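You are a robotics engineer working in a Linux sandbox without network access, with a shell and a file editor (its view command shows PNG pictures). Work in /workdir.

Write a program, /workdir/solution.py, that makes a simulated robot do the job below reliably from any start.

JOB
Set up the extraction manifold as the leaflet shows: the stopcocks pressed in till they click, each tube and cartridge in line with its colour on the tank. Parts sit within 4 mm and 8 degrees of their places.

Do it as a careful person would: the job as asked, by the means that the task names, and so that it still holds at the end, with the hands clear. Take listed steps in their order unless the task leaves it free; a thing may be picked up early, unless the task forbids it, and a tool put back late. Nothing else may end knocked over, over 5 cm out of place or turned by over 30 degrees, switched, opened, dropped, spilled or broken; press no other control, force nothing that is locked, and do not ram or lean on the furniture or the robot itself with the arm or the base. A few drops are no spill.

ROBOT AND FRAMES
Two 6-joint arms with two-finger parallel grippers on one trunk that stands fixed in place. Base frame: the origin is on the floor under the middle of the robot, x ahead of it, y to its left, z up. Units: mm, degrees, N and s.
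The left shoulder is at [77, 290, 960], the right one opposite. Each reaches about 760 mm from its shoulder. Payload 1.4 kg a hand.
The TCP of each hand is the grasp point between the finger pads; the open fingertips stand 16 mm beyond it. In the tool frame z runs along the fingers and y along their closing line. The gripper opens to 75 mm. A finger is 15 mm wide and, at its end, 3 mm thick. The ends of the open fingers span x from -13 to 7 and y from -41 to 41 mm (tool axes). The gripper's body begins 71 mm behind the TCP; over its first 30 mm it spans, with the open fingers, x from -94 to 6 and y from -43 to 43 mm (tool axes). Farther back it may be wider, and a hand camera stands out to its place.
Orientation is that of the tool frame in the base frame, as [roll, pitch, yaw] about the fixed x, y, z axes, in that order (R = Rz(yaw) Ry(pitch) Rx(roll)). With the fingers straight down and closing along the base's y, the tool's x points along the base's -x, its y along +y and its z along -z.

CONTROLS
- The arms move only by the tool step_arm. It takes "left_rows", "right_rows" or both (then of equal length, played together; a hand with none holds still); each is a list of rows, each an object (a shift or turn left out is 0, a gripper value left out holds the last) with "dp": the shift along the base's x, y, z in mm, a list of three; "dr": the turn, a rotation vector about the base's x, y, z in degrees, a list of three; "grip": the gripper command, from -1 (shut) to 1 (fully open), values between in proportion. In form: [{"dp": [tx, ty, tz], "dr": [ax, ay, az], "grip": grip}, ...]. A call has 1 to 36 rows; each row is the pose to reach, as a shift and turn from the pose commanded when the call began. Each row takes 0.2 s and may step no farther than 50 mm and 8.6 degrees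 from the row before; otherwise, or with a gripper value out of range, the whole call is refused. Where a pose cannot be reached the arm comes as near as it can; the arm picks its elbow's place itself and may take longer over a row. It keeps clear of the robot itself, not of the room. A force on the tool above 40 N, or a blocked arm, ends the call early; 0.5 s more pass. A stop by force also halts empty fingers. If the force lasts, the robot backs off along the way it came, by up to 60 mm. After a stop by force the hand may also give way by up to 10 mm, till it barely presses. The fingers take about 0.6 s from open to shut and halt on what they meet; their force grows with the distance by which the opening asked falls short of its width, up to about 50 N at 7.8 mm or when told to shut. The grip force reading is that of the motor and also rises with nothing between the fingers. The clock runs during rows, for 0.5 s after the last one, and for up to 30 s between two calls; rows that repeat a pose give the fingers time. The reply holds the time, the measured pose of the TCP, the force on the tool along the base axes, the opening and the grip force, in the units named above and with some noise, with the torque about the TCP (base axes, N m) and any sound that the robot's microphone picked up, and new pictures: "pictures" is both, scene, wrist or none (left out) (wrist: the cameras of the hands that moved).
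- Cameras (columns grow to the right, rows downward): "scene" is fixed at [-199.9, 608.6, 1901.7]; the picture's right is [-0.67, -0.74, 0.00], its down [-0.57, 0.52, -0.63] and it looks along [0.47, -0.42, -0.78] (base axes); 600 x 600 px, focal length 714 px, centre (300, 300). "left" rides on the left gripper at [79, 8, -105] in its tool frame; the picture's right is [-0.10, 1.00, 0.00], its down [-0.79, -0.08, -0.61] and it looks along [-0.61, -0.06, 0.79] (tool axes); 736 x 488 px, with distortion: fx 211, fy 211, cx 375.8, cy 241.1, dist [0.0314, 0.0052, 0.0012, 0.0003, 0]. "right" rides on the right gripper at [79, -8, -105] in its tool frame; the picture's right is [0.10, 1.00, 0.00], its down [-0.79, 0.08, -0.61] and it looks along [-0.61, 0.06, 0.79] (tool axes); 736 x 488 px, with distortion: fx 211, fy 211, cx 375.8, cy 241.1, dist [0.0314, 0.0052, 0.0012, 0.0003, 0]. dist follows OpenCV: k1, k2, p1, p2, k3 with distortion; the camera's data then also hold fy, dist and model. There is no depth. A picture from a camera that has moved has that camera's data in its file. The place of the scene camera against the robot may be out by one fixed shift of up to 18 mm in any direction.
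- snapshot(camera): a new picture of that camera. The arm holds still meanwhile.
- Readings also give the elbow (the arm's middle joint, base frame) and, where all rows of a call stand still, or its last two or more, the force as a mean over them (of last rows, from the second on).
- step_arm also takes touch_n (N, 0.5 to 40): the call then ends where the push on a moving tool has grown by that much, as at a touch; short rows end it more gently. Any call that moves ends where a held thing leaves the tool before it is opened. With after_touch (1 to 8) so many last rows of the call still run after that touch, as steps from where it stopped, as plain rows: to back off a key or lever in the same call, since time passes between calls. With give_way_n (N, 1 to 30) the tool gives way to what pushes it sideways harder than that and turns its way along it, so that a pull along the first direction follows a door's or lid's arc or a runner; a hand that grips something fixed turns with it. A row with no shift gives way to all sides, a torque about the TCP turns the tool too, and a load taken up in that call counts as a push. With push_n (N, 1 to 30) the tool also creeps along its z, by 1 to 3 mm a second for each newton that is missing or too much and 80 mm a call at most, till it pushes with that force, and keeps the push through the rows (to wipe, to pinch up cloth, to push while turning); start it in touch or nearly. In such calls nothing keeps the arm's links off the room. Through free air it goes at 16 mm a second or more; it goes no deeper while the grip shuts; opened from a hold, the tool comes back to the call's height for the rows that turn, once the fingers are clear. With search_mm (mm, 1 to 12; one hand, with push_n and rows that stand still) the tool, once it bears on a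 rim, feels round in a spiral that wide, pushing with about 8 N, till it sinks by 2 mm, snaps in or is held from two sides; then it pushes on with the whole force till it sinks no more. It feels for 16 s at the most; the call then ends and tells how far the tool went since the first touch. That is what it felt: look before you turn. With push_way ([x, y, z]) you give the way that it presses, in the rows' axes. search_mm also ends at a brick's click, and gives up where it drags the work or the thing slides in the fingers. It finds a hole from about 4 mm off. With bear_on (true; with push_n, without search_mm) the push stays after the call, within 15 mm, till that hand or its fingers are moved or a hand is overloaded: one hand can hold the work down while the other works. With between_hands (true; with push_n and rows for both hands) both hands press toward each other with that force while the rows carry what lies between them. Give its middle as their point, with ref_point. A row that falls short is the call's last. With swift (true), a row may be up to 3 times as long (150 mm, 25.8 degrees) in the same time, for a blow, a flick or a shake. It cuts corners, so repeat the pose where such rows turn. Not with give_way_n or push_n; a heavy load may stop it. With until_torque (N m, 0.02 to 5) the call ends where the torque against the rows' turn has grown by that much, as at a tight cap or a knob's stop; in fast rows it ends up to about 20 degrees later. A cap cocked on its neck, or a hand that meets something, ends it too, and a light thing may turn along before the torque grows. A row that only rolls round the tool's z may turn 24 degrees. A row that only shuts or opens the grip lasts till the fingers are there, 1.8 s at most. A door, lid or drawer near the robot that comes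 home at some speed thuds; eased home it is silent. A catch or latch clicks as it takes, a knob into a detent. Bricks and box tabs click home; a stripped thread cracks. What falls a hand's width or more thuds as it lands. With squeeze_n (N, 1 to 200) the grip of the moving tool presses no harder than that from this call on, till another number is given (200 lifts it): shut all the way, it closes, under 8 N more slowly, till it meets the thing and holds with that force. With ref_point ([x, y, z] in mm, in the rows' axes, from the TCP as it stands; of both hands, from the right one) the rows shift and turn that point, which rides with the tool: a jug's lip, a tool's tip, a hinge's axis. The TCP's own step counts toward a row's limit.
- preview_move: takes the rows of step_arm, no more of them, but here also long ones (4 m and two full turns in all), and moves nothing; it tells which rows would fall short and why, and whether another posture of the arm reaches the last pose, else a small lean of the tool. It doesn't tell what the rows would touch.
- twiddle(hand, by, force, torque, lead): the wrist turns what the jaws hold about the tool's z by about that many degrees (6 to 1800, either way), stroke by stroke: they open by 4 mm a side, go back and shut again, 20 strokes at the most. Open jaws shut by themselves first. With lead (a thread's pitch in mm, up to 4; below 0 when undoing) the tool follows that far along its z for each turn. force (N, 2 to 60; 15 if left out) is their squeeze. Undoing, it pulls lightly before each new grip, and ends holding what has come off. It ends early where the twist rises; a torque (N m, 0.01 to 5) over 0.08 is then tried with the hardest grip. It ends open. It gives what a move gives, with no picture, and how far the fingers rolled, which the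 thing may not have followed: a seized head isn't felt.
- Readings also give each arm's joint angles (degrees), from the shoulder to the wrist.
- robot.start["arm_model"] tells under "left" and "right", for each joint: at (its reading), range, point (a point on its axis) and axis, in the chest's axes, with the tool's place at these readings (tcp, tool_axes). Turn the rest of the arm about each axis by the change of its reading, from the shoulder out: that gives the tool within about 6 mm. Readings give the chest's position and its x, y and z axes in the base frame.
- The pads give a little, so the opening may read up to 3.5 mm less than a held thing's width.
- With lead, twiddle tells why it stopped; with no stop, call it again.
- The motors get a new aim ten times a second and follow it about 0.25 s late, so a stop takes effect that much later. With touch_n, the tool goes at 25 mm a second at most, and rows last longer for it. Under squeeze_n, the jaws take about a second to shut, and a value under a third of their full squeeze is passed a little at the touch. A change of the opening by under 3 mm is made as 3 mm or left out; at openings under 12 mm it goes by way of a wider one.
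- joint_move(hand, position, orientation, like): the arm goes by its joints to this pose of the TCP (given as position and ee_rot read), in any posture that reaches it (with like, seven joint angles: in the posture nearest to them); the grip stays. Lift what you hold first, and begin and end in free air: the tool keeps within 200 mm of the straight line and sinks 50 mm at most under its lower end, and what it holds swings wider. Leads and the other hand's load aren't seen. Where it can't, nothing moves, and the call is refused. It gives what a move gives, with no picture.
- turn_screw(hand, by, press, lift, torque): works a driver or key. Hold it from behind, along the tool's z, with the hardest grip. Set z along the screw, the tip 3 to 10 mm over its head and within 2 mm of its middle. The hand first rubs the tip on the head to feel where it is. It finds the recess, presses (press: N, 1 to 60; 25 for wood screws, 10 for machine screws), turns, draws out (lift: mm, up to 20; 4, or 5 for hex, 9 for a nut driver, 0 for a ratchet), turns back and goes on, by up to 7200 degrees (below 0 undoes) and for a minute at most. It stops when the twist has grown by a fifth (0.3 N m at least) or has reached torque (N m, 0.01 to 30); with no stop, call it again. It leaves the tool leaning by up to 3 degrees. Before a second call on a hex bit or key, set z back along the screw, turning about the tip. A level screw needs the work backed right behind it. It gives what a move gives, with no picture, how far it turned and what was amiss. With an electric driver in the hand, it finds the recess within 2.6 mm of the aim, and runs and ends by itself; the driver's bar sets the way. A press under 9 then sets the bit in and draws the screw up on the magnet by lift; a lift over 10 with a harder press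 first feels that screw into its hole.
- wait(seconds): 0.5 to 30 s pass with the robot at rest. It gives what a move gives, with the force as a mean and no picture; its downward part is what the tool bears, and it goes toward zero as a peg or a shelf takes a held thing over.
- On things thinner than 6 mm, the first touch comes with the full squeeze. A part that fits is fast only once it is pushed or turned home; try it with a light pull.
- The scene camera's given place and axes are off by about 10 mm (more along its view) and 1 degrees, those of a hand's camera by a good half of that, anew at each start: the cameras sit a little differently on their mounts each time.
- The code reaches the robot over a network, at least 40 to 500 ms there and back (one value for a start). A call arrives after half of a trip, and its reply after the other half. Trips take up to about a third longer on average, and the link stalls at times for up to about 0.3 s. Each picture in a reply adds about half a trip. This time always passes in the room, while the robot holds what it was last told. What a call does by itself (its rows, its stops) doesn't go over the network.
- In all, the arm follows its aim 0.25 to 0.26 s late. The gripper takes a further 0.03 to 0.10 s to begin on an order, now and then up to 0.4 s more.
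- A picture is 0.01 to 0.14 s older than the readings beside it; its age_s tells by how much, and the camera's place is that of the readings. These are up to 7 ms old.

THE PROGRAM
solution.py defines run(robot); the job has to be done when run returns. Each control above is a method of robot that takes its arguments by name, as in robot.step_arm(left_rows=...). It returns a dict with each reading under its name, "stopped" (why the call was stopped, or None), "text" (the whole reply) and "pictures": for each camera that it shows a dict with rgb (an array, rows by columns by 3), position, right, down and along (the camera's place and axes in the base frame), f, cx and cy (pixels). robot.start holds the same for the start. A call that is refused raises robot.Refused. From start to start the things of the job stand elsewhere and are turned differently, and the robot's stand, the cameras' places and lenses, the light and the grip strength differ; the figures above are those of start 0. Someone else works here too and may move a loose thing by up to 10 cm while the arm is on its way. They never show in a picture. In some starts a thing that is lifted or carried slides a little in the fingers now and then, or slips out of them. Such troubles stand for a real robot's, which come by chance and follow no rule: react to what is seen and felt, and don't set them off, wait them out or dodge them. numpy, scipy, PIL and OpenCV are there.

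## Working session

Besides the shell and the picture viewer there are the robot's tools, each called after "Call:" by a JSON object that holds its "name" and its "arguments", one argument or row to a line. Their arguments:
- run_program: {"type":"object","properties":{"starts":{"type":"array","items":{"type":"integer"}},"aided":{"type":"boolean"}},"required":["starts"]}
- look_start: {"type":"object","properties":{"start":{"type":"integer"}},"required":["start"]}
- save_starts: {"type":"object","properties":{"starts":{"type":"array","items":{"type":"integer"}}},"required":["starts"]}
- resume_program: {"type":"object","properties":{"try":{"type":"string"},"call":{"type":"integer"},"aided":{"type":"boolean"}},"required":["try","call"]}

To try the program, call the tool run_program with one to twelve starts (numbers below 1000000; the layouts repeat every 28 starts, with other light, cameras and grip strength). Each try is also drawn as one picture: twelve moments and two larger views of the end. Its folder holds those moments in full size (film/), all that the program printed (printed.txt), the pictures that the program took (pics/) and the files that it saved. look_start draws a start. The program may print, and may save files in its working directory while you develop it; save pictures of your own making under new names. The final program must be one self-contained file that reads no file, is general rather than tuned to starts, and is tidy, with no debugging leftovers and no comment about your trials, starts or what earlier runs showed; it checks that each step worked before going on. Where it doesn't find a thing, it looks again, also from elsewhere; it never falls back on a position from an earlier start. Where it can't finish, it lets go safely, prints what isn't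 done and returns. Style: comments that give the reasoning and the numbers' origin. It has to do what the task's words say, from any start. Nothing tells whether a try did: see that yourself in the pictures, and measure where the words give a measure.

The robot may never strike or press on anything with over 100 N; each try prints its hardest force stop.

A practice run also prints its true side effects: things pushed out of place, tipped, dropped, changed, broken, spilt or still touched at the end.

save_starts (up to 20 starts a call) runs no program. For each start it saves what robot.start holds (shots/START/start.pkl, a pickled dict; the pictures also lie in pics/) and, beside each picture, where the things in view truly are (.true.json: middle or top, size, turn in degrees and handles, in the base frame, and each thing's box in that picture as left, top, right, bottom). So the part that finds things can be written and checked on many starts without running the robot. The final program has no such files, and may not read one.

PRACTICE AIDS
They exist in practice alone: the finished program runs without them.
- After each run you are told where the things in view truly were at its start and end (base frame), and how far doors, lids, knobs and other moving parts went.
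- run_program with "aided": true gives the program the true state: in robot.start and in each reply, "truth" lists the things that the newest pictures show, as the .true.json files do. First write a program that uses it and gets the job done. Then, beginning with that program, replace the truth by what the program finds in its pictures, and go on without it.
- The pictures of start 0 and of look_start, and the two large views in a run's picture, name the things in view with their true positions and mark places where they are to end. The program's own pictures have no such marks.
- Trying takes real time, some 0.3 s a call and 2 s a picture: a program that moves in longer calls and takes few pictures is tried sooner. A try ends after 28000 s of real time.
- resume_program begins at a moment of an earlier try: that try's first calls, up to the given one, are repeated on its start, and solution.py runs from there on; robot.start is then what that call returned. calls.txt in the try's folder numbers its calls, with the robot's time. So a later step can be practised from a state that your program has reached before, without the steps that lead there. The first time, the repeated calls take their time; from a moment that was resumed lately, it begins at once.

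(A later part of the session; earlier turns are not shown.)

```bash
cd /workdir; cat src/d_world.py
```

```text
# ---------------------------------------------------------------- what is known, and how well

class Belief:
    """All that is not known exactly, as the mean and covariance of one Kalman filter."""

    def __init__(self):
        self.mean, self.cov = np.zeros(0), np.zeros((0, 0))

    def add(self, sigmas):
        self.cov = block_diag(self.cov, np.diag(np.square(sigmas)))
        self.mean = np.r_[self.mean, np.zeros(len(sigmas))]
        return slice(len(self.mean) - len(sigmas), len(self.mean))

    def loosen(self, slot, sigmas):
        self.cov[slot, slot] += np.diag(np.square(sigmas))

    def fade(self, slot, keep, sigmas):
        """Keeps that share of what is known of a slot and fills up with fresh doubt."""
        self.mean[slot] *= keep
        self.cov[slot] *= keep
        self.cov[:, slot] *= keep
        self.loosen(slot, np.sqrt(1 - keep ** 2) * np.array(sigmas))


class Arm:
    """Where an arm's tool and camera truly are, given its readings.

    The readings are off by a shifted base, an offset in each joint, a sag that grows with each joint's load, and a
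    small rest that changes as the arm moves. The filter learns all of these from the pictures."""

    REST = [0.6] * 3 + [0.1] * 3
    SOFTNESS = np.array([0, 0.03, 0.03, 0.35, 0.9, 0])     # degrees per N m
    STIFFNESS = np.array([200, 350, 200, 10, 10, 10])      # N m per radian by which a motor is kept from its aim
    MASSES = np.array([1.2, 0.85, 0.46, 0.35, 0.75])       # kg: upper arm, forearm, two wrist links, hand

    def __init__(self, belief, name, start):
        self.belief, self.name = belief, name
        model = start["arm_model"][name]
        self.joints = [k for k, (low, high) in enumerate(model["range"]) if high > low]
        self.zero, self.limits, points, axes = (np.array(model[key], float)[self.joints]
                                                for key in ("at", "range", "point", "axis"))
        chest = frame(start["chest position"], np.transpose(start["chest axes"]))
        self.points, self.axes = apply(chest, points), unit(axes) @ chest[:3, :3].T
        self.home = chest @ frame(model["tcp"], np.transpose(model["tool_axes"]))
        self.base = belief.add([8, 5, 8, 0.4, 1, 0.2])
        self.offsets = belief.add([1.2, 1.2, 1.2, 2.6, 1.8, 3])
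        self.softness = belief.add([0.001, 0.02, 0.02, 0.1, 0.4, 0.001])
        self.mount = belief.add([4, 4, 7, 0.5, 0.5, 0.5])
        self.rest = belief.add(self.REST)
        self.bloom = belief.add([0.15])     # pixels by which light spreads over an edge
        self.held, self.load = None, 0.0
        self.greys = []                     # the table's colour in each of its pictures
        self.reading = self.placed_for = self.last = None
        self.read(start)

    def read(self, reply):
        turn = Rotation.from_euler("xyz", reply[self.name + "_ee_rot"], degrees=True).as_rotvec(degrees=True)
        reading = pose(reply[self.name + "_position"], turn)
        if self.reading is not None:
            step = difference(reading, self.reading)
            # Gear play turns over within the first millimetres of a move; the remainder changes with the posture.
            travel = norm(step[:3]) + 4 * norm(step[3:])
            self.belief.fade(self.rest, np.exp(-0.02 - 0.2 * np.tanh(travel / 4) - travel / 150), self.REST)
        self.reading = reading
        self.angles = np.array(reply[self.name + "_joint angles"], float)[self.joints]
        self.width = reply[self.name + "_width"]
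        self.force = np.array(reply.get(self.name + "_mean force", reply[self.name + "_force"]))
        data = (reply.get("pictures") or {}).get(self.name)
        if data:
            self.lens = inverse(reading) @ frame(data["position"], np.transpose([data[k] for k in ("right", "down", "along")]))

    def links(self, angles):
        """For rows of joint angles: the tool's pose, and a point and the axis of each joint."""
        turns = pose(self.points, (angles - self.zero)[..., None] * self.axes) @ pose(-self.points)
        for k in range(1, 6):
            turns[:, k] = turns[:, k - 1] @ turns[:, k]
        axes = np.einsum("nkij,kj->nki", turns[..., :3, :3], self.axes)
        return turns[:, 5] @ self.home, np.einsum("nkij,kj->nki", turns[..., :3, :3], self.points) + turns[..., :3, 3], axes

    def torques(self, angles):
        tool, points, axes = self.links(angles)
        centres = np.concatenate([(points[:, 1:4] + points[:, 2:5]) / 2, points[:, 5:],
                                  apply(tool, [(-44, 0, -110), (0, 0, 0)])], 1)
        weights = -9.81e-3 * np.outer(np.r_[self.MASSES, self.load], Z)
        moments = np.cross(centres[:, None] - points[:, :, None], weights)
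        return np.einsum("njlk,njk,jl->nj", moments, axes, np.triu(np.ones((6, 6)), -1))

    def true_angles(self, angles):
        mean = self.belief.mean
        return angles + mean[self.offsets] + (self.SOFTNESS + mean[self.softness]) * self.torques(angles)

    def stand(self):
        return moved(pose(self.points[0]), self.belief.mean[self.base]) @ pose(-self.points[0])

    def error(self, angles):
        """What turns a read pose into the true one, at rows of joint angles."""
        return self.stand() @ self.links(self.true_angles(angles))[0] @ inverse(self.links(angles)[0])

    def place(self):
        """The tool's true pose, and its twist per unit of each unknown."""
        state = np.r_[self.belief.mean, self.angles, self.reading.ravel(), self.load].tobytes()
        if state != self.placed_for:
            angles, stand = self.angles[None], self.stand()
            _, points, axes = self.links(self.true_angles(angles))
            points, spins = apply(stand, points[0]), np.radians(axes[0] @ stand[:3, :3].T)
            T = moved(self.error(angles)[0] @ self.reading, self.belief.mean[self.rest])
            rate = np.zeros((6, len(self.belief.mean)))
            rate[:, self.base] = twists(points[0], np.eye(3))
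            rate[:, self.offsets] = np.hstack([np.cross(points, spins), spins]).T
            rate[:, self.softness] = rate[:, self.offsets] * self.torques(angles)
            rate[:, self.rest] = twists(T[:3, 3], np.eye(3))
            self.placed_for, self.placed = state, (T, rate)
        return self.placed[0].copy(), self.placed[1].copy()

    def pose(self):
        return self.place()[0]

    def camera(self):
        T, rate = self.place()
        T = T @ self.lens @ pose(*self.belief.mean[self.mount].reshape(2, 3))
        rate[:, self.mount] = twists(T[:3, 3], T)
        return T, rate

    def solve(self, goals):
        """The joint angles that bring the true tool to each goal, and by how many mm each is missed."""
        angles = np.tile(self.angles, (len(goals), 1))
        scale = np.array([1, 1, 1, 3.5, 3.5, 3.5])      # a degree counts as its arc at the hand's length
        for k in range(24):
            if k in (0, 12):
                wanted = inverse(self.error(angles)) @ goals
            tool, points, axes = self.links(angles)
            miss = difference(wanted, tool) * scale
            rate = np.concatenate([np.cross(np.radians(axes), tool[:, None, :3, 3] - points), axes], 2) * scale
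            step = np.linalg.solve(rate @ rate.swapaxes(1, 2) + 0.02 * np.eye(6), rate @ miss[..., None])[..., 0]
            step *= np.minimum(1, 20 / (np.abs(step).max(1, keepdims=True) + 1e-9))
            # Ten degrees are kept spare at each joint's ends, for steering and for a part that has swung in the fingers.
            angles = np.clip(angles + step, self.limits[:, 0] + 10, self.limits[:, 1] - 10)
        return angles, norm(miss, axis=1)

    def slack(self, goals):
        """By how many mm the arm is short of full stretch at each goal. Minus infinity beyond a joint's range."""
        angles, miss = self.solve(goals)
        tool, points, _ = self.links(angles)
        wrists = (inverse(self.error(angles)) @ goals @ inverse(tool) @ pose(points[:, 3]))[:, :3, 3]
        slack = norm(np.diff(self.points[1:4], axis=0), axis=1).sum() - norm(wrists - points[:, 1], axis=1)
        return np.where((miss < 1) | (slack < 3), slack, -np.inf)


class Thing:
    """A rigid thing that rests on the table, on another thing, or in a hand."""

    def __init__(self, world, name, shape, play=0.0):
        self.belief, self.name, self.shape = world.belief, name, shape
        self.play = play        # how many mm a touch may shift it on what it rests on
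        self.slot = self.belief.add([0.02] * 6)
        self.parent, self.local = None, np.eye(4)
        self.found = False
        self.whereabouts = []   # while it is not found: where it may be, as arguments of put
        self.small = len(shape.marks) == 1              # mostly white or clear, and told by its one coloured piece
        self.votes = np.zeros((len(shape.marks), 3))    # how blue, green and yellow its marks have looked
        world.things.append(self)

    def put(self, parent, local, sigmas):
        """Expects it at that pose on the parent, give or take that many mm and degrees along its own axes."""
        self.parent, self.local = parent, local
        self.belief.fade(self.slot, 0, sigmas)

    def turn_frame(self, turn):
        """Turns the frame of a round thing about its axis. Its doubt is much the same every way round."""
        self.local = self.local @ pose(*self.belief.mean[self.slot].reshape(2, 3)) @ turn
        self.belief.mean[self.slot] = 0
        axes = block_diag(turn[:3, :3], turn[:3, :3])
        self.belief.cov[self.slot] = axes.T @ self.belief.cov[self.slot]
        self.belief.cov[:, self.slot] = self.belief.cov[:, self.slot] @ axes

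    def loosen(self, sigmas):
        self.belief.loosen(self.slot, sigmas)

    def jolt(self):
        """Allows for a touch, which may have shifted it and all that it rests on."""
        self.loosen(self.play * np.array([1, 1, 0.1, 0.05, 0.05, 0.5]))
        if isinstance(self.parent, Thing):
            self.parent.jolt()

    def place(self):
        T, rate = self.parent.place() if self.parent else (np.eye(4), np.zeros((6, len(self.belief.mean))))
        expected = T @ self.local
        T = expected @ pose(*self.belief.mean[self.slot].reshape(2, 3))
        rate[:, self.slot] = twists(T[:3, 3], expected)
        return T, rate

    def pose(self):
        T = self.local @ pose(*self.belief.mean[self.slot].reshape(2, 3))
        return self.parent.pose() @ T if self.parent else T

    def lose(self):
        """Gives up its place. Someone may have moved it by up to 100 mm, on the table or onto a board."""
        T = self.pose()
        level = pose(np.r_[T[:2, 3], TABLE + MAT / 2], heading_of(T[:3, 0]) * Z)
        self.whereabouts.insert(0, (None, level, [55, 55, 4, 1, 1, 20]))
        self.put(None, T, [0.02] * 6)
        self.found = False

    def carrier(self):
        """The arm that it moves with, if any."""
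        return self.parent.carrier() if isinstance(self.parent, Thing) else self.parent

    def colour(self, mark=0):
        return self.votes[mark].argmax()

    def known(self):
        return self.found and (not isinstance(self.parent, Thing) or self.parent.known())


class World:
    """Fits the things' outlines to the pictures, and thereby the arms' errors too."""

    def __init__(self):
        self.belief, self.things = Belief(), []
        self.random = np.random.default_rng(0)

    def obstacles(self, *but):
        """Shape and pose of all that is known, but for these things and the things of these hands."""
        return [(thing.shape, thing.pose()) for thing in self.things
                if thing.known() and thing not in but and thing.carrier() not in but]

    def hidden(self, eye, points, owners):
        """Which points, each on the thing with that index, cannot be seen from the eye."""
        hidden = np.zeros(len(points), bool)
        for index, thing in enumerate(self.things):
            if thing.known():
                back = inverse(thing.pose())
                hidden |= thing.shape.hides(apply(back, eye), apply(back, points), np.where(owners == index, -0.3, 0.5))
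        return hidden

    def outlines(self, camera, picture, things):
        """For the edge points that the camera should see: owner, place, pixel, normal, tone, and how many pixels
        each moves along its normal per mm."""
        eye, back = camera[:3, 3], inverse(camera)
        rows = [np.zeros((0, 11))]
        for thing in things:
            T = thing.pose()
            own = thing.shape.outline(apply(inverse(T), eye))
            rows.append(np.column_stack([apply(T, own[:, :3]), own[:, 3:6] @ T[:3, :3].T, own[:, 6:9] @ T[:3, :3].T,
                                         own[:, 9], np.full(len(own), self.things.index(thing))]))
        rows = np.vstack(rows)
        seen = apply(back, rows[:, :3])
        # Beyond 480 mm the parts are too few pixels wide to tell one edge from the next.
        rows = rows[(seen[:, 2] > 30) & (norm(seen, axis=1) < 480) & picture.shows(picture.pixels(seen))]
        rows = rows[~self.hidden(eye, rows[:, :3], rows[:, 10])]
        places = rows[:, :3]
        pixels = picture.pixels(apply(back, places))
        slopes = np.stack([(picture.pixels(apply(back, places + 0.1 * axis)) - pixels) / 0.1 for axis in (X, Y, Z)], 2)
        normals = unit(np.einsum("nij,nj->ni", slopes, rows[:, 3:6]))[:, ::-1] * (1, -1)
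        normals *= np.sign(np.einsum("ni,nij,nj->n", normals, slopes, rows[:, 6:9]))[:, None]
        return rows[:, 10].astype(int), places, pixels, normals, rows[:, 9].astype(int), np.einsum("ni,nij->nj", normals, slopes)

    def fit(self, arm, picture, things, prior, widest):
        """One update of the filter, iterated from the present mean with a narrowing search for each edge.

        Returns the new covariance and, for each thing, how many edge points were due and how many agree."""
        belief = self.belief
        information = inverse(belief.cov)
        for narrowing in (1, 0.8, 0.55, 0.35, 0.2, 0.1, 0.1):
            camera, camera_rate = arm.camera()
            owners, places, pixels, normals, tones, slopes = self.outlines(camera, picture, things)
            total, pull, tally = information.copy(), information @ (prior - belief.mean), {}
            for index in np.unique(owners):
                thing, own = self.things[index], owners == index
                rate = np.vstack([thing.place()[1] - camera_rate, np.eye(len(prior))[arm.bloom]])
                rows = np.column_stack([slopes[own], np.cross(places[own], slopes[own]), np.ones(own.sum())])
                doubt = np.sqrt(((rows @ (rate @ belief.cov @ rate.T)) * rows).sum(1))
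                spread = np.hypot(np.minimum(1.3 * doubt, widest) * narrowing, 0.8)
                offsets, rows[:, 6] = picture.find_edges(pixels[own], normals[own], tones[own], spread)
                misses = np.nan_to_num(offsets - rows[:, 6] * belief.mean[arm.bloom], nan=1e3)
                noise = np.hypot(0.5 * spread, 0.2 * norm(slopes[own], axis=1))
< truncated lines 277-289 >
..., rate = thing.place()
        rate = np.linalg.solve(twists(T[:3, 3], np.eye(3)), rate - arm.camera()[1])
        return rate, rate @ self.belief.cov @ rate.T

    def best_step(self, arm, picture, things, slot, steps, usual=np.inf):
        """Tries out steps of a slot's unknowns that are too long for the fit, which would catch on the wrong edges.

        Returns the one that suits the picture best, the less so the more it exceeds the usual length, and whether
        it does so far better than staying."""
        camera, camera_rate = arm.camera()
        _, places, pixels, normals, tones, slopes = self.outlines(camera, picture, things)
        if len(places) < 15:
            return np.zeros(6), False
        rows = np.column_stack([slopes, np.cross(places, slopes)]) @ (things[0].place()[1] - camera_rate)[:, slot]
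        steps = np.vstack([np.zeros(6), steps])
        shifts = steps @ rows.T
        support = picture.support(pixels, normals, tones, shifts)
        lengths = norm(steps, axis=1)
        best = (support - 0.1 * lengths - (lengths / usual) ** 2).argmax()
        # What is within a pixel, the fit finds by itself.
        return steps[best], support[best] > 1.2 * support[(shifts ** 2).mean(1) < 1].max() + 4

    def absorb(self, arm, picture, skip):
        """Learns from all the standing things whose outlines can be foreseen well. Returns the share of each that agrees."""
        belief, eye, shares = self.belief, arm.camera()[0][:3, 3], {}
        things = [thing for thing in self.things if thing.known() and not thing.carrier() and thing not in skip and
                  np.sqrt(np.trace(self.doubt(arm, thing)[1][:3, :3])) < 0.04 * norm(thing.pose()[:3, 3] - eye)]
        # After a long move the arm is some 2 mm, and up to 6 mm, from where it is thought to be.
        step, called_for = self.best_step(arm, picture, things, arm.rest, grid(*[np.arange(-6, 7.0)] * 3, [0], [0], [0]), 2)
        if called_for:
            belief.mean[arm.rest] += step
            belief.cov[arm.rest, arm.rest] += np.outer(step, step) / 9 + np.diag([0.4] * 3 + [0] * 3)
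        prior, things = belief.mean, things + [arm.fingers]
        while True:
            belief.mean = prior
            cov, tally = self.fit(arm, picture, things, prior, 8)
            shares.update({thing: agree / due for thing, (due, agree) in tally.items() if due >= 10})
            # What has been moved would only mislead: fit again without it.
            astray = [thing for thing in things if shares.get(thing, 1) < 0.35]
            if not astray:
                belief.cov = cov
                return shares
            things = [thing for thing in things if thing not in astray]

    def follow(self, part, arms):
        """Fits a held part to these arms' last pictures.

        A poor fit means that it has slid, or swung on touching something. Then a fan of such slips is tried as well."""
        belief, results = self.belief, []
        part.slacken(0.3)
        mean, cov, slips = belief.mean, belief.cov, part.slips()
        turns = [(swing, 0) for swing in range(-15, 16, 5)] + [(0, -4), (0, 4)] * part.keyed
        for slip in [None] + [(down, 0, *turn) for down in (0, 4, 9) for turn in turns]:
            belief.mean, belief.cov, counts = mean.copy(), cov.copy(), np.zeros(2)
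            if slip:
                belief.mean[part.slot] += slip @ slips
                part.slacken(2.5, 1.5, 2)
                part.loosen([0.4, 0.4, 0.4, 1, 1, 2 * part.keyed])
            for arm in arms:
                belief.cov, tally = self.fit(arm, arm.last, [part], belief.mean, 8)
                counts += tally.get(part, (0, 0))
            due, agree = counts
            if not slip:
                usual = due + 10
            # A slip has to fit clearly better than none, and the more so the greater it is.
            odds = 0.08 + 0.005 * np.abs(slip).sum() if slip else 0
            results.append(((agree - due / 2) / usual - odds, belief.mean, belief.cov))
            if not slip and agree > 0.7 * due:
                break
        _, belief.mean, belief.cov = max(results, key=lambda result: result[0])

    def family(self, thing):
        return [thing] + [member for child in self.things if child.parent is thing and child.found
                          for member in self.family(child)]

    def guesses(self, arm, picture, thing, count):
        """The poses within its doubt at which a thing's marks suit the picture best, in the camera's frame."""
        T, back = thing.pose(), inverse(arm.camera()[0])
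        marks = [(apply(inverse(T) @ member.pose(), place), look, sign)
                 for member in self.family(thing) for place, look, sign in member.shape.marks]
        kinds = [(look, sign) for _, look, sign in marks]
        maps = {look: cv2.GaussianBlur(picture.looks[look], (0, 0), 1.5) for look, _ in kinds}
        root = np.linalg.cholesky(self.doubt(arm, thing)[1])

        def score(draws):
            poses, total = (back @ moved(T, draws @ root.T))[:, :3], -0.002 * (draws ** 2).sum(1)
            for place, look, sign in marks:
                pixels = picture.pixels(poses @ np.r_[place, 1])
                column, row = np.clip(pixels.round(), 0, picture.size - 1).astype(int).T
                total += sign * np.where(picture.shows(pixels), maps[look][row, column], 0.3) / kinds.count((look, sign)) ** 0.5
            return total

        draws = self.random.uniform(-2, 2, (count, 6))
        draws = draws[np.argsort(-score(draws))[:600]]
        # Each of the best climbs by itself, so that a row's likeness to itself one place on cannot win.
        for size in np.geomspace(8, 1, 12):
            trials = draws + self.random.normal(size=(12,) + draws.shape) * np.minimum(
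                size * np.array([1, 1, 1, 0.5, 0.5, 0.5]) / np.diag(root), 0.5) * (np.arange(12) > 0)[:, None, None]
            scores = score(trials.reshape(-1, 6)).reshape(12, -1)
            draws = trials[scores.argmax(0), np.arange(len(draws))]
        steps, best = (draws @ root.T)[np.argsort(-scores.max(0))], []
        while len(steps) and len(best) < 3:
            best.append(back @ moved(T, steps[0]))
            steps = steps[norm((steps - steps[0]) * (1, 1, 0.3, 0.3, 0.3, 1), axis=1) > 10]
        return best

    def search(self, arm, picture, thing, count=150000):
        """Looks for a thing anywhere within its doubt. Returns whether it was found."""
        belief, was_found = self.belief, thing.found
        prior, results = belief.mean, []
        thing.found = True
        for guess in self.guesses(arm, picture, thing, count):
            belief.mean = prior
            for _ in range(3):
                rate, cov = self.doubt(arm, thing)
                belief.mean = belief.mean + belief.cov @ rate.T @ np.linalg.solve(
                    cov, difference(arm.camera()[0] @ guess, thing.pose()))
            # The marks place it to within some 5 mm; its edges do the rest.
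            for size in (5, 3, 2, 1):
                steps = self.random.normal(size=(3000, 6)) * size * (1, 1, 1, 0.4, 0.4, 0.4)
                belief.mean[thing.slot] += self.best_step(arm, picture, self.family(thing), thing.slot, steps)[0]
            cov, tally = self.fit(arm, picture, self.family(thing), prior, 2.5)
            due, agree = np.sum([(0, 0)] + list(tally.values()), 0)
            results.append((agree - (0.4 * due + 2 if thing.small else 0.55 * due + 8), belief.mean, cov))
        surplus, mean, cov = max(results, key=lambda result: result[0])
        belief.mean, belief.cov, thing.found = (mean, cov, True) if surplus > 0 else (prior, belief.cov, was_found)
        return surplus > 0

    def seek(self, arm, picture, thing):
        """Searches round a thing's place or, if that is not known, at each of its whereabouts."""
        if thing.found:
            return self.search(arm, picture, thing)
        for place in thing.whereabouts:
            thing.put(*place)
            if self.search(arm, picture, thing):
                return True
        return False

    def see(self, arm, data):
        picture, back = Picture(data), inverse(arm.camera()[0])
        table = apply(back, grid(np.arange(330, 660, 15.0), np.arange(-400, 450, 15.0), [TABLE]))
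        pixels = picture.pixels(table)
        pixels = pixels[picture.shows(pixels) & (table[:, 2] > 0)]
        if len(pixels) > 100 or not arm.greys:
            arm.greys.append(np.median(picture.sample(pixels[None])[0], 0))
        # The exposure changes from picture to picture, the cast does not. The boards are as red as the table.
        picture.classify(np.median([grey / grey[0] for grey in arm.greys], 0) * arm.greys[-1][0])
        return picture

    def read_marks(self, arm, picture):
        """Notes the colours of the labels and the bands. Returns the small parts whose colour shows where it should."""
        camera, shown = arm.camera()[0], set()
        marks = [(thing, index, look, apply(thing.pose(), place)) for thing in self.things if thing.known()
                 for index, (place, look, sign) in enumerate(thing.shape.marks) if sign > 0 and look in (RED, COLOURED)]
        places = np.reshape([mark[3] for mark in marks], (-1, 3))
        pixels = picture.pixels(apply(inverse(camera), places))
        # The marks lie inside their parts, so the line of sight is tested from 10 mm beside them on.
        sights = camera[:3, 3] - places
        nearer = places + 10 * sights / norm(sights * (1, 1, 0.35), axis=1, keepdims=True)
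        clear = picture.shows(pixels) & ~self.hidden(camera[:3, 3], nearer, np.full(len(places), -1))
        for k in np.flatnonzero(clear):
            (thing, index, look, place), (column, row) = marks[k], pixels[k].round().astype(int)
            red, green, blue = picture.rgb[row, column]
            # Yellow has half a lead in green and green half a lead in yellow, so the greatest lead tells all three.
            leads = np.array([2 * blue - red - green, 2 * green - red - blue, red + green - 2 * blue])
            thing.votes[index] += leads / (red + green + blue + 40) * (150 / norm(place - camera[:3, 3])) ** 2
            if thing.small and picture.looks[look if look == RED else thing.colour(),
                                             row - 2:row + 3, column - 2:column + 3].max() > 0.7:
                shown.add(thing)
        return shown


class Hunt:
    """The search for a small part that has fallen and may lie any way up, in all the pictures taken since."""

    def __init__(self, world, part, spot):
        self.world, self.part, self.views = world, part, []
        (self.mark, look, _), = part.shape.marks
        self.look = look if look == RED else part.colour()
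        # From the bench's front edge to the leaflet, and up to the top of the lid.
        self.places = grid(np.arange(280, 650, 4.0), spot[1] + np.arange(-280, 281, 4.0), TABLE + np.arange(2, 160, 4.0))

    def add(self, picture, camera):
        """Maps what is pale and what has the part's colour: above 0 in small patches, below 0 where there is none,
        and 0 in large areas and wherever something known may account for it or hide it."""
        # A tube's milky glass is but a third lighter than the table.
        pale = np.clip(((picture.rgb / picture.GREY).min(2) - 1.1) / 0.3, 0, 1)
        pale, colour = (cv2.GaussianBlur(look, (0, 0), 1) - 0.6 * cv2.GaussianBlur(look, (0, 0), 15) - 0.4
                        for look in (pale, picture.looks[self.look]))
        for shape, T in self.world.obstacles():
            coloured = any(look <= COLOURED and sign > 0 for _, look, sign in shape.marks)
            for hull, _, opaque in shape.solids:
                seen = apply(inverse(camera) @ T, hull.points)
                if opaque and apply(T, hull.points)[:, 2].max() > TABLE + MAT + 3 and seen[:, 2].min() > 20:
                    outline = cv2.convexHull(picture.pixels(seen).round().astype(np.int32))
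                    mask = cv2.dilate(cv2.fillConvexPoly(np.zeros(pale.shape, np.uint8), outline, 1), None) > 0
                    # A colour in front of something white still counts.
                    pale[mask], colour[mask] = 0, 0 if coloured else colour[mask].clip(0)
        self.views.append((picture, camera, np.array([pale, colour])))

    def readings(self, places, layers):
        """For each view, its eye and what its maps have at these places: layer 0 for pale, 1 for the colour."""
        for picture, camera, maps in self.views:
            pixels = picture.pixels(apply(inverse(camera), places))
            column, row = np.moveaxis(np.clip(pixels.round(), 0, picture.size - 1).astype(int), -1, 0)
            yield camera[:3, 3], picture.shows(pixels) * maps[layers, row, column]

    def score(self, poses, count):
        """How much of the maps the part would cover in these poses, reckoned on so many patches of it."""
        shape = self.part.shape
        points, normals, solids = shape.patches(count, self.world.random)
        places, layers = apply(poses, points), (solids == 0).astype(int)
        # A patch counts by the area that it turns to the eye. The coloured piece counts as much as all the rest.
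        cover = sum(values * (unit(apply(inverse(poses), [eye]))[:, 0] @ normals.T).clip(0)
                    for eye, values in self.readings(places, layers)) @ (1 / np.bincount(layers)[layers]) / len(self.views)
        # The true pose covers some 0.1. Beside that: it is inside nothing, it rests low, and most likely it lies level.
        spine = np.outer(np.linspace(12, shape.corners()[:, 2].max(), 6), Z)
        return (cover + 0.005 * clearance(poses, spine, self.world.obstacles(), 4)
                - 0.0002 * places[..., 2].mean(1) + 0.01 * np.exp(-(poses[:, 2, 2] / 0.1) ** 2))

    def best(self):
        """Its likeliest pose, or None. Its colour is where lines of sight meet; from there ever fewer poses climb."""
        random, colour = self.world.random, sum(values for _, values in self.readings(self.places, 1))
        places = self.places[np.argsort(-colour)[:min((colour > 0.6).sum(), 1000)]]
        if not len(places):
            return None
        poses = pose(random.choice(places, 3000), Rotation.random(3000, random).as_rotvec(degrees=True))
        for count, size in zip(np.geomspace(3000, 10, 25).astype(int), np.geomspace(24, 1.5, 25)):
            steps = random.normal(size=(int(60 / count ** 0.5) + 2, count, 6)) * size * (0.13, 0.13, 0.13, 1, 1, 1)
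            trials = moved(poses[:count], steps)
            # End for end it looks much the same, so that is tried too.
            trials[0], trials[-1] = poses[:count], trials[-1] @ pose(degrees=180 * Y)
            scores = self.score(trials.reshape(-1, 4, 4) @ pose(-self.mark), int(4000 / count ** 0.5)).reshape(-1, count)
            poses = trials[scores.argmax(0), np.arange(count)][np.argsort(-scores.max(0))]
        return poses[0] @ pose(-self.mark)
```

```bash
cd /workdir; sed -n 274,292p src/d_world.py; cat src/e_hand.py
```

```text
                offsets, rows[:, 6] = picture.find_edges(pixels[own], normals[own], tones[own], spread)
                misses = np.nan_to_num(offsets - rows[:, 6] * belief.mean[arm.bloom], nan=1e3)
                noise = np.hypot(0.5 * spread, 0.2 * norm(slopes[own], axis=1))
                # A thing's edge points share their errors: together they count as 30 at the most.
                weights = min(1, 30 / own.sum()) / (1 + (misses / noise) ** 2 / 2) ** 2 / noise ** 2
                total += rate.T @ (rows.T * weights @ rows) @ rate
                pull += rate.T @ (rows.T @ (weights * misses))
                telling = (tones[own] == VIVID) | (not thing.small)
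                tally[thing] = (telling.sum(), (np.abs(misses) < 2 * noise)[telling].sum())
            belief.mean = belief.mean + np.linalg.solve(total, pull)
        cov = inverse(total)
        return (cov + cov.T) / 2, tally

    def doubt(self, arm, thing):
        """The shift and turn of a thing against a camera, per unit of each unknown, and their covariance."""
        T, rate = thing.place()
        rate = np.linalg.solve(twists(T[:3, 3], np.eye(3)), rate - arm.camera()[1])
        return rate, rate @ self.belief.cov @ rate.T

# ---------------------------------------------------------------- moving the hands

def hand_pose(position, heading, tilt):
    """The tool with its fingers leaning from straight down by tilt toward heading, and closing level."""
    return pose(position, np.multiply.outer(heading, Z)) @ pose(degrees=np.multiply.outer(180 - np.array(tilt), Y))


def between(start, end, spacing):
    """Poses along the straight way from start to end, at most that many mm, or a quarter as many degrees, apart."""
    step = difference(end, start)
    count = int(max(norm(step[:3]), 4 * norm(step[3:])) / spacing) + 1
    return moved(start, np.outer(np.arange(1, count + 1) / count, step))


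class Hand(Arm):
    """An arm that moves its true tool, as the filter knows it, and keeps off the things that are known."""

    # A straight elbow has to swing far for a millimetre, which jerks the hand. This much slack keeps it bent by 28 degrees.
    SLACK = 16

    def __init__(self, robot, world, name):
        super().__init__(world.belief, name, robot.start)
        self.robot, self.world = robot, world
        self.side = 1 if name == "left" else -1
        self.other, self.calibrated = None, False
        self.fingers = Thing(world, "fingers", finger_shape(self.width))
        self.gripper = Thing(world, "gripper", gripper_shape())
        for part in (self.fingers, self.gripper):
            part.parent, part.found = self, True
        self.finger_skin, self.gripper_skin = finger_shape(0.02).skin(4), self.gripper.shape.skin(14)

    def send(self, steps, width=None, **options):
        grip = {} if width is None else {"grip": float(np.clip(2 * width / OPEN - 1, -1, 1))}
        rows = [{"dp": step[:3].tolist(), "dr": step[3:].tolist(), **grip} for step in np.array(steps, float)]
        reply = self.robot.step_arm(**{self.name + "_rows": rows}, **options)
        for hand in (self, self.other):
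            hand.read(reply)
        self.fingers.shape = finger_shape(self.width)
        part = self.held
        if part and self.width < part.girth / 2:
            self.held, self.load = None, 0
            part.lose()
            raise Setback(f"the {part.name} has slipped out of the fingers")
        if part and any(sound in str(reply.get("heard")) for sound in ("snap", "click")):
            part.clicked = True
        return reply

    def grip(self, width, **options):
        return self.send(np.zeros((2, 6)), width, **options)

    def steps_to(self, goals):
        """The rows that lead to these true poses. They count from the reading, so the arm's present sag is kept."""
        readings = inverse(self.error(self.solve(goals)[0])) @ moved(goals, -self.belief.mean[self.rest])
        return difference(readings, self.reading)

    def eased(self, goal):
        """The goal, or if that would stretch the arm too far, the goal leant back about the held part's foot."""
        foot = pose((inverse(self.pose()) @ self.held.pose())[:3, 3]) if self.held else np.eye(4)
        axis = unit(np.cross(goal[:3, 3] - self.points[0], Z))
        for _ in range(3):
            lack = self.SLACK - self.slack(goal[None])[0]
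            # The wrist is some 260 mm from the foot, so a degree gains 4.5 mm.
            if 0.5 < lack < np.inf:
                goal = moved(goal @ foot, np.r_[0, 0, 0, axis * lack / 4.5]) @ inverse(foot)
        return goal

    def go(self, goal, pace=25, **options):
        """Straight to a pose, at that many mm a row."""
        goal = self.eased(goal)
        while True:
            way = between(self.pose(), goal, pace)
            if self.send(self.steps_to(way[:36]), **options)["stopped"]:
                raise Setback(f"the {self.name} hand has met something on its way")
            if len(way) <= 36:
                return

    def nudge(self, T, step):
        """Shifts and turns the pose T, which rides with the tool. Two more rows let the joints stop creeping."""
        steps = self.steps_to(between(self.pose(), self.eased(moved(T, step) @ inverse(T) @ self.pose()), 5))
        if self.send(np.vstack([steps, steps[-1], steps[-1]]))["stopped"]:
            raise Setback(f"the {self.name} hand is blocked")

    def settle(self, goal, within):
        """The joints stick and slip by about 1 mm, so this repeats small moves till one of them ends near enough."""
        for _ in range(6):
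            step = difference(self.eased(goal), self.pose())
            if norm(step[:2]) < within and abs(step[2]) < 1 + within and norm(step[3:]) < 0.5 + within / 2:
                return
            self.nudge(self.pose(), 0.7 * step)

    def press(self, most):
        """Pushes straight down, harder and harder till the held part clicks in or that force is reached, and eases off.

        The wrist is twenty times as soft as the elbow, so a hand that is just sent lower pushes along its slant and
        tips the tank. Instead each joint is aimed off by what its share of an upright force takes."""
        angles, (tool, points, axes) = self.angles, self.links(self.angles[None])
        give = np.degrees(np.cross(axes[0], tool[0, :3, 3] - points[0]) / 1000 / self.STIFFNESS[:, None])
        offsets, demand = [np.zeros(6)], np.zeros(3)
        for force in np.arange(0, most, 2.0):
            demand += 2 * Z + (0.2, 0.2, 0.4) * (force * Z - self.force)
            offset = difference(self.links((angles - give @ demand)[None])[0][0], tool[0])
            # With its aim 140 mm or 30 degrees away the arm counts as blocked, and at 40 N it stops.
            share = max(norm(offset[:3]) / 130, norm(offset[3:]) / 28, 1)
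            step = difference(moved(tool[0], offset / share), moved(tool[0], offsets[-1]))
            if self.send(np.outer([1 / 3, 2 / 3, 1, 1, 1], step))["stopped"]:
                return
            offsets.append(offset / share)
            if self.held.clicked or share > 1 or norm(self.force) > 34:
                break
        self.send(difference(moved(tool[0], offsets[::-1] + offsets[:1]), moved(tool[0], offsets[-1])))

    def skin(self, width):
        apart = np.sign(self.finger_skin[:, 1:2]) * width / 2 * Y
        return np.vstack([self.finger_skin + apart, self.gripper_skin])

    def travel(self, goal, width=None):
        """Straight, or else up, across and down: the lowest way on which hand and load pass everything by 15 mm."""
        here, obstacles = self.pose(), self.world.obstacles(self)
        points = self.skin(max(self.width, width or 0))
        if self.held:
            points = np.vstack([points, apply(inverse(here) @ self.held.pose(), self.held.shape.skin(12))])
        for level in min(here[2, 3], goal[2, 3]) + np.arange(0, 400, 12):
            up, over = (self.eased(raised(T, max(level - T[2, 3], 0))) for T in (here, goal))
            way = np.concatenate([up[None], between(up, over, 15)])
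            room = clearance(way, points, obstacles, 15)
            # Where an end of it lies between things, the way may narrow toward that end, down to 6 mm.
            needs = [max(room[end] - 1, 6) + 0.25 * norm(way[:, :3, 3] - way[end, :3, 3], axis=1) for end in (0, -1)]
            if (room >= np.minimum(np.minimum(*needs), 15)).all():
                break
        else:
            raise Setback(f"the {self.name} hand finds no free way")
        for leg, grip in ((up, None), (over, width), (goal, None)):
            if norm(difference(leg, self.pose())) > 5 or grip:
                self.go(leg, width=grip)

    def let_go(self, part):
        """Opens the fingers as far as gives them most room inside and out, and draws them 40 mm back along themselves.

        That way is as free as the grasp was. Going up, they might catch under a cartridge's rim."""
        here, obstacles = self.pose()[None], self.world.obstacles(self, part)
        gap = max((3.5, 5, 6.5, 8), key=lambda gap: clearance(here, self.skin(part.girth + 2 * gap), obstacles, gap)[0])
        self.grip(part.girth + 2 * gap)
        self.go(self.pose() @ pose(-40 * Z), 6)

    def picture(self):
        self.last = self.world.see(self, self.send(np.zeros((1, 6)), pictures="wrist")["pictures"][self.name])
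        return self.last

    def look(self, *sought):
        """Takes a picture, searches it for the sought things, and learns from all that it shows.

        Returns for each thing in view the share of its outline that is borne out."""
        picture, world = self.picture(), self.world
        found = [thing for thing in sought if world.seek(self, picture, thing)]
        shares = world.absorb(self, picture, skip=[member for thing in found for member in world.family(thing)])
        # The small parts show few edges; their colour in its place proves as much.
        shares.update(dict.fromkeys(world.read_marks(self, picture) | set(found), 1))
        return shares

    def calibrate(self):
        """Finds the camera's true mount from the outline of the open fingers. Returns whether it has."""
        picture, prior = self.picture(), self.belief.mean
        for shift in grid((0, -6, 6), (0, -6, 6)):
            self.belief.mean = prior.copy()
            self.belief.mean[self.mount][:2] += shift
            cov, tally = self.world.fit(self, picture, [self.fingers], prior, 10)
            due, agree = tally[self.fingers]
            if agree > 0.85 * due:
                self.belief.cov, self.calibrated = cov, True
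                return True
        self.belief.mean = prior
        return False
```

```bash
cd /workdir; sed -n 1,290p src/f_job.py
```

```text
# ---------------------------------------------------------------- the job

class Seat:
    """A place for a part, on a base or (with none) on the table."""

    def __init__(self, base, local, entry, port=None, falls=(0,)):
        self.base, self.local = base, local
        self.port = port        # which of the tank's labels tells the colour that belongs here
        self.entry = entry      # how far above it the part first meets what takes it
        self.falls = falls      # how far above it the part may be let go

    def pose(self):
        return self.base.pose() @ self.local if self.base else self.local


class Part(Thing):
    """A thing to be put in. It is gripped on an upright round piece of it."""

    def __init__(self, world, name, shape, girth, height, depth, edge=None, play=0.2, mass=0.0, twist=0.02, squeeze=200):
        super().__init__(world, name, shape, play)
        self.girth = girth      # the diameter of the gripped piece
        self.height = height    # where the tool's axis crosses the part's
        self.depth = depth      # how far beyond the TCP that is
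        self.edge = edge        # where along it the fingertips begin when it is taken as it has fallen
        self.mass, self.squeeze = mass, squeeze
        self.twist = twist      # by how many degrees the fingers may turn it as they close or open
        self.keyed = twist > 1  # whether that turn shows, and so matters
        self.home = self.seat = None    # where it was taken from, and where it is to end
        self.goal = None        # where it is to go next: its seat, unless no one grasp takes it there
        self.fall = 0           # how far above that it is to be let go
        self.clicked = False

    def fallen(self):
        return self.small and not self.parent

    def sits_in(self, seat):
        """Whether it is in that seat, or only so far off that it can be set right where it is."""
        return bool(seat.base) and self.parent is seat.base and norm(difference(self.pose(), seat.pose())[3:]) < 20

    def grasp(self, heading, tilt):
        """The tool in the part's frame."""
        return hand_pose(self.height * Z, heading, tilt) @ pose(-self.depth * Z)

    def adapt(self, grasps, T):
        """The grasps as they are made at T. On a fallen part they are drawn back till the fingertips just clear what
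        it lies on, and are shifted along it, off a stopcock's handle and a cartridge's rim."""
        if not self.fallen():
            return grasps
        poses, floor = T @ grasps, apply(T, self.shape.corners())[:, 2].min()
        lack = (floor + 0.7 - apply(poses, FINGERTIP)[..., 2].min(1)).clip(0)
        grasps = grasps @ pose(np.outer(lack / poses[:, 2, 2].clip(max=-0.5), Z))
        return raised(grasps, self.edge - apply(grasps, FINGERTIP)[..., 2].min(1))

    def slips(self):
        """Its steps in the fingers, in its own axes: a mm down, a mm forward, a degree of swing, a degree of twist."""
        tool = inverse(self.pose()) @ self.parent.pose()
        across, down = tool[:3, 1], -self.pose()[2, :3]
        return np.array([np.r_[down, 0, 0, 0], np.r_[np.cross(down, across), 0, 0, 0],
                         np.r_[np.cross(apply(tool, self.depth * Z), np.radians(across)), across], np.r_[0, 0, 0, Z]])

    def slacken(self, swing, forward=0.2, down=1):
        """Allows for a slip in the fingers by that many degrees and mm."""
        slips = self.slips() * np.array([[down], [forward], [swing], [0.2 * self.keyed]])
        self.belief.cov[self.slot, self.slot] += slips.T @ slips
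        self.loosen([0.15, 0.15, 0.1, 0.15, 0.15, 0])

    def pass_to(self, hand, T):
        """Notes that it has been gripped at T. The pads centre it between them and set it square to their closing line."""
        gripped = inverse(hand.pose()) @ T @ pose(self.height * Z)
        axis = gripped[:3, 2]
        gripped = moved(gripped, np.r_[-gripped[1, 3] * Y, np.degrees(np.cross(axis, axis * (1, 0, 1)))])
        self.put(hand, gripped @ pose(-self.height * Z), [0.3, 0.3, 0.3, 0.4, 0.4, self.twist])
        self.slacken(1.5, 0.8)

    def lose(self):
        """It may also have dropped into its seat, or back to where it was taken from, turned any way."""
        carried = self.carrier()
        super().lose()
        if self.small:
            self.whereabouts = []
            if not carried:
                self.suspect(self.local)
        sigmas = [0.5, 0.5, 2, 1, 1, 90 if self.keyed else 0.02] if self.small else [12, 12, 8, 4, 3, 8]
        for seat in (self.home, self.seat):
            if seat and seat.base and norm((seat.pose() - self.local)[:2, 3]) < 30:
                self.whereabouts.insert(0, (seat.base, seat.local, sigmas))

    def suspect(self, T):
        """Notes a pose in which a small part may lie or lean. A picture has yet to bear it out."""
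        self.whereabouts.insert(0, (None, T, [2, 2, 2, 5, 5, self.twist]))


# Where a hand looks from, as x, y and z from a spot on the table, heading and tilt; y and heading count outward.
VIEWS = [(-115, 0, 230, 0, 20), (-90, 90, 190, 15, 15), (-90, -170, 200, -30, 30), (-40, -40, 190, 15, 35),
         (-130, -50, 280, 0, 15), (-110, -150, 280, 0, 30), (-110, 120, 260, 0, 30), (10, 30, 260, 0, 25)]
# The camera looks 37 degrees ahead of the fingers, so to see behind and between things they point straight down.
STEEP_VIEWS = [(0, 0, 180, 0, 0), (-10, 130, 170, 0, 0), (-10, -130, 170, -20, 0), (90, 0, 200, 0, -5), (-60, 0, 150, 0, 20)]


class Job:
    def __init__(self, robot):
        world = self.world = World()
        self.left, self.right = self.hands = [Hand(robot, world, name) for name in ("left", "right")]
        self.left.other, self.right.other = self.right, self.left
        self.tank = Thing(world, "tank", tank_shape(), 0.4)
        self.tube_board = Thing(world, "tube board", tube_board_shape(), 0.1)
        self.cartridge_board = Thing(world, "cartridge board", cartridge_board_shape(), 0.1)
        self.boards = [self.tube_board, self.cartridge_board]
        self.rack = Part(world, "rack", rack_shape(), 13.8, 100, 3, play=0.8, mass=0.15, twist=2)
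        self.lid = Part(world, "lid", lid_shape(), 23.8, 55, 0, play=1.0, mass=0.25, twist=2)
        self.tubes = [Part(world, "tube", tube_shape(), 16, 93, 11, 83) for _ in SLOTS]
        self.stopcocks = [Part(world, "stopcock", stopcock_shape(), 12.4, 26, 7, 25.3, twist=12) for _ in SLOTS]
        # A cartridge is held by its thin rim, which the full squeeze would sink into the pads till it sticks there.
        self.cartridges = [Part(world, "cartridge", cartridge_shape(), 19.6, 63, 5, 43, squeeze=20) for _ in SLOTS]
        for parts, board, y, z, entry in ((self.tubes, self.tube_board, 0, 0, 40),
                                          (self.cartridges, self.cartridge_board, 0, 0, 36),
                                          (self.stopcocks, self.cartridge_board, COCK_ROW, COCK_FOOT, COCK_TIP)):
            for part, x in zip(parts, SLOTS):
                part.home, part.found = Seat(board, pose((x, y, MAT + z)), entry), True
                part.put(board, part.home.local, [0.3, 0.3, 0.2, 0.3, 0.3, min(part.twist, 2)])
        # The things lie across the bench, the tank in the middle; the search reaches 160 mm and 40 degrees each way.
        for thing, y, z in ((self.tank, 0, 0), (self.tube_board, 300, 0), (self.lid, 300, MAT),
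                            (self.cartridge_board, -300, 0), (self.rack, -300, MAT)):
            thing.whereabouts = [(None, pose((510, y, TABLE + z), -90 * Z), [80, 80, 0.2, 0.05, 0.05, 20])]

    # ------------------------------------------------------------ finding

    def find(self, hand, things, spot, least=2):
        """Looks over the table round a spot from one place after another. What does not show twice is lost."""
        sightings = dict.fromkeys(things, 0)
        hunts = [Hunt(self.world, thing, spot) for thing in things if thing.small and not thing.found]
        for count, (x, y, z, heading, tilt) in enumerate(STEEP_VIEWS + VIEWS if hunts else VIEWS):
            if count >= least and min(sightings.values()) >= 2:
                break
            view = hand_pose((spot[0] + x, spot[1] + hand.side * y, TABLE + z), hand.side * heading, tilt)[None]
            if hand.slack(view)[0] < hand.SLACK or clearance(view, hand.skin(OPEN), self.world.obstacles(hand), 25)[0] < 25:
                continue
            hand.travel(view[0], OPEN)
            if not hand.calibrated and not hand.calibrate():
                continue
            shares = hand.look(*(thing for thing in things if not (thing.small and thing.found)))
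            for thing in things:
                sightings[thing] += shares.get(thing, 0) > 0.6
            for hunt in (hunt for hunt in hunts if not hunt.part.found):
                hunt.add(hand.last, hand.camera()[0])
                if len(hunt.views) >= 3 and (T := hunt.best()) is not None:
                    hunt.part.suspect(T)
        for thing in things:
            if sightings[thing] < 2 and thing.found:
                thing.lose()

    def survey(self):
        """Each hand looks over its side of the table and the middle. Four views apiece teach the arm's errors."""
        for hand, things in ((self.right, (self.cartridge_board, self.rack, self.tank)),
                             (self.left, (self.tube_board, self.lid, self.tank))):
            self.find(hand, things, (510, 300 * hand.side), 4)
            self.park(hand)

    def find_lost(self):
        """The nearer hand looks first, then the other one, as far as they are empty."""
        for thing in self.world.things:
            spot = thing.pose()[:2, 3]
            for hand in sorted(self.hands, key=lambda hand: -hand.side * spot[1]):
                if not thing.found and not hand.held:
                    self.park(hand.other)
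                    self.find(hand, [thing], spot)
            if not thing.found:
                raise Setback(f"the {thing.name} is not found")

    def look(self, hands, *expected):
        """These hands look. The expected things must show, and no loose thing in view may have left its place."""
        best = {}
        for hand in hands:
            for thing, share in hand.look().items():
                best[thing] = max(share, best.get(thing, 0))
        if hands[0].held:
            self.world.follow(hands[0].held, hands)
        loose = [thing for thing in (self.tank, self.rack, self.lid) if thing.parent is None and thing in best]
        # A thing that bears others is borne out by them too.
        gone = [thing for thing in loose if max(best.get(member, 0) for member in self.world.family(thing)) < 0.25]
        gone += [thing for thing in expected if best.get(thing, 0) < (0.25 if thing.small else 0.35)]
        if gone:
            gone[0].lose()
            raise Setback(f"the {gone[0].name} is not where it should be")

    def park(self, hand):
        hand.travel(hand_pose((370, 430 * hand.side, 1000), 0, 30))

    # ------------------------------------------------------------ planning

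    def effort(self, hand, part, T, grasps, lift, lean=0, falls=(0,)):
        """For each grasp of the part at T, how awkward it is, and by how much it is best held higher.

        It has to be steered up to `lift` above T, where it may have to lean by that many degrees to be in reach."""
        poses, obstacles = T @ grasps, self.world.obstacles(part, *self.hands)
        # The fingers come from above, so they have to close level, give or take 11 degrees.
        reached = (np.abs(poses[:, 2, 1]) < 0.2) & (poses[:, 2, 2] < 0.1)
        low, high, over_rim = slacks = np.full((3, len(poses)), -np.inf)
        for slack, height in zip(slacks, (0, lift, max(lift, TABLE + TANK_RIM + 15 - T[2, 3]))):
            slack[reached] = hand.slack(raised(poses[reached], height)) - hand.SLACK
        reached = (low > 4) & (high > -4.5 * lean) & (over_rim > -60)
        # The steering is steadier the more the elbow is bent, up to some 45 degrees or 30 mm more slack.
        strain = ((30 - high).clip(0, 30) / 10) ** 2 + (over_rim.clip(max=0) / 12) ** 2
        costs = np.full((len(falls), len(poses)), np.inf)
        for cost, fall in zip(costs, falls):
            room = clearance(raised(poses[reached], fall), hand.skin(part.girth + 6), obstacles, 7)
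            cost[reached] = np.where(room > 0, 0.3 * (7 - room) ** 2 + max(0.4 * fall, 3 * (fall - 12)), np.inf)
        # Near its shoulder, pointing away from it and downward, the arm presses best.
        outward = poses[:, :3, 3] - hand.points[0]
        askew = (heading_of(poses[:, :3, 1]) - heading_of(outward) + 90) % 360 - 180
        posture = (norm(outward, axis=1) / 250) ** 2 + (askew / 30) ** 2 + 5 * (1 + poses[:, 2, 2]) + (poses[:, 2, 1] / 0.05) ** 2
        return costs.min(0) + strain + posture, np.array(falls)[costs.argmin(0)]

    def ways(self, parts, goal, tilts):
        """For each hand and part the easiest way to a goal, in reach at both ends and clear of all around: its cost,
        the part, the hand, the goal, the grasp, by how much the part arrives turned, and its fall."""
        headings = np.arange(-90, 270, 10.0)
        grasps = parts[0].grasp(*grid(tilts, headings).T[::-1])
        spins = (headings - headings[:, None] + 180) % 360 - 180
        for hand in self.hands:
            at_goal, falls = (v.reshape(len(tilts), 1, -1) for v in self.effort(
                hand, parts[0], goal.pose(), parts[0].adapt(grasps, goal.pose()), goal.entry + 10, 6, goal.falls))
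            for part in parts:
                T, picks = part.pose(), part.adapt(grasps, part.pose())
                # Beside a fallen part the fingertips all but touch the table, so their room is reckoned 5 mm higher.
                at_pick = self.effort(hand, part, T, picks, 15 if part.sits_in(goal) else 45, 0, [5 * part.fallen()])[0]
                total = at_pick.reshape(len(tilts), -1, 1) + at_goal
                if part in self.stopcocks and not part.fallen():
                    # Its handle has to be between the fingers or under them.
                    total[:, (np.abs(headings - 90) > 50) & (np.abs(headings - 90) < 150)] = np.inf
                    # The steeper the hand, the harder it can press: 25 N at 45 degrees, 35 N at 30. A second press needs that.
                    total += 3 * (part.parent is goal.base) * tilts[:, None, None]
                if part.keyed and goal.base:
                    # If need be, a stopcock is set in its port turned, and taken anew from there.
                    total += np.where(spins == 0, 0, 200 + np.abs(spins) / 4 if part.small else np.inf)
                t, p, s = np.unravel_index(total.argmin(), total.shape)
                yield total.min(), part, hand, goal, picks[t * len(headings) + p], spins[p, s], falls[t, 0, s]

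    def lay_bys(self, part):
        """Places on the open table where a part may be laid with its top pointing away from the robot."""
        spots = grid(range(390, 451, 20), range(-160, 161, 20), [TABLE + part.girth / 2])
        room = clearance(pose(spots), grid(*[range(-50, 51, 10)] * 2, [0]), self.world.obstacles(part, *self.hands), 5)
        spot = spots[(room - 0.01 * norm(spots[:, :2] - (410, 0), axis=1)).argmax()]
        return [Seat(None, pose(spot, heading * Z) @ pose(-part.edge * 0.6 * X, 90 * Y), 10, None, (5,))
                for heading in range(-80, 81, 40)]

    def plan(self, parts, seat):
        """Chooses one of the parts, the hand, the grasp, the goal and the fall."""
        fallen = parts[0].fallen()
        best = min(self.ways(parts, seat, np.arange(20, 91 if fallen else 76, 5.0)), key=lambda way: way[0])
        if fallen and np.isinf(best[0]):
            # Only to be laid elsewhere, it may be taken from either end and either way round.
            tilts = np.outer((1, -1), range(45, 136, 15)).ravel()
            best = min((way for place in self.lay_bys(parts[0]) for way in self.ways(parts, place, tilts)), key=lambda way: way[0])
        cost, part, hand, goal, grasp, spin, fall = best
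        if np.isinf(cost):
            raise Setback(f"the {part.name} or its place is out of reach")
        spin = pose(degrees=spin * Z)
        if not part.keyed:
            # A round part's frame may be turned at will.
            part.turn_frame(inverse(spin))
            grasp = spin @ grasp
        elif fallen or turn_of(spin)[2]:
            goal = Seat(goal.base, goal.local @ spin, goal.entry)
        part.seat, part.goal, part.fall = seat, goal, fall
        return part, hand, grasp

    def watch(self, hand, part, grasp, seat):
        """Brings the idle hand's camera to where it sees the part's way in, best at right angles to the other camera."""
        stations = [part.pose()] + [raised(seat.pose(), height) for height in (0, seat.entry + 20)]
        busy = [(shape, T @ grasp) for T in stations for shape in (hand.other.fingers.shape, hand.other.gripper.shape)]
        standing = self.world.obstacles(part, *self.hands)
        place = apply(seat.pose(), (seat.entry + 5) * Z)
        # The place is to lie beside and below the fingers, which fill the middle of the picture.
        distances, sideways, headings, tilts = grid((160, 200, 250, 310), (-0.9, 0, 0.9), range(-60, 16, 15), (20, 35, 50)).T
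        spots = distances[:, None] * unit(np.outer(sideways, X) - 0.35 * Y + Z)
        poses = hand_pose((0, 0, 0), hand.side * headings, tilts)
        poses[:, :3, 3] = place - np.einsum("nij,nj->ni", poses[:, :3, :3], apply(hand.lens, spots))
        cameras = poses @ hand.lens
        eyes = cameras[:, :3, 3]
        other_sight = unit((place - (seat.pose() @ grasp @ hand.other.lens)[:3, 3])[:2])
        costs = distances / 60 + 3 * (unit((place - eyes)[:, :2]) @ other_sight) ** 2
        for shape, T in standing + busy[-2:]:
            costs += 3 * shape.hides(apply(inverse(T), place), apply(inverse(T), eyes), np.zeros(len(eyes)))
        if seat.base is self.tank:
            # The glass does not show, so the labels have to: inside the picture, and from the front.
            labels = apply(inverse(cameras) @ self.tank.pose(), grid(PORTS, [LABEL_Y], [LABEL_Z]))
            facing = (unit(labels) * (inverse(cameras) @ self.tank.pose())[:, None, :3, 1]).sum(2)
            costs -= 8 * ((np.abs(labels[..., :2]) < labels[..., 2:] * (1.5, 0.95)).all(2) * facing.clip(0, 0.7)).mean(1)
        # The hand keeps short of the leaflet behind the tank, above the tank's rim, and to its own side.
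```

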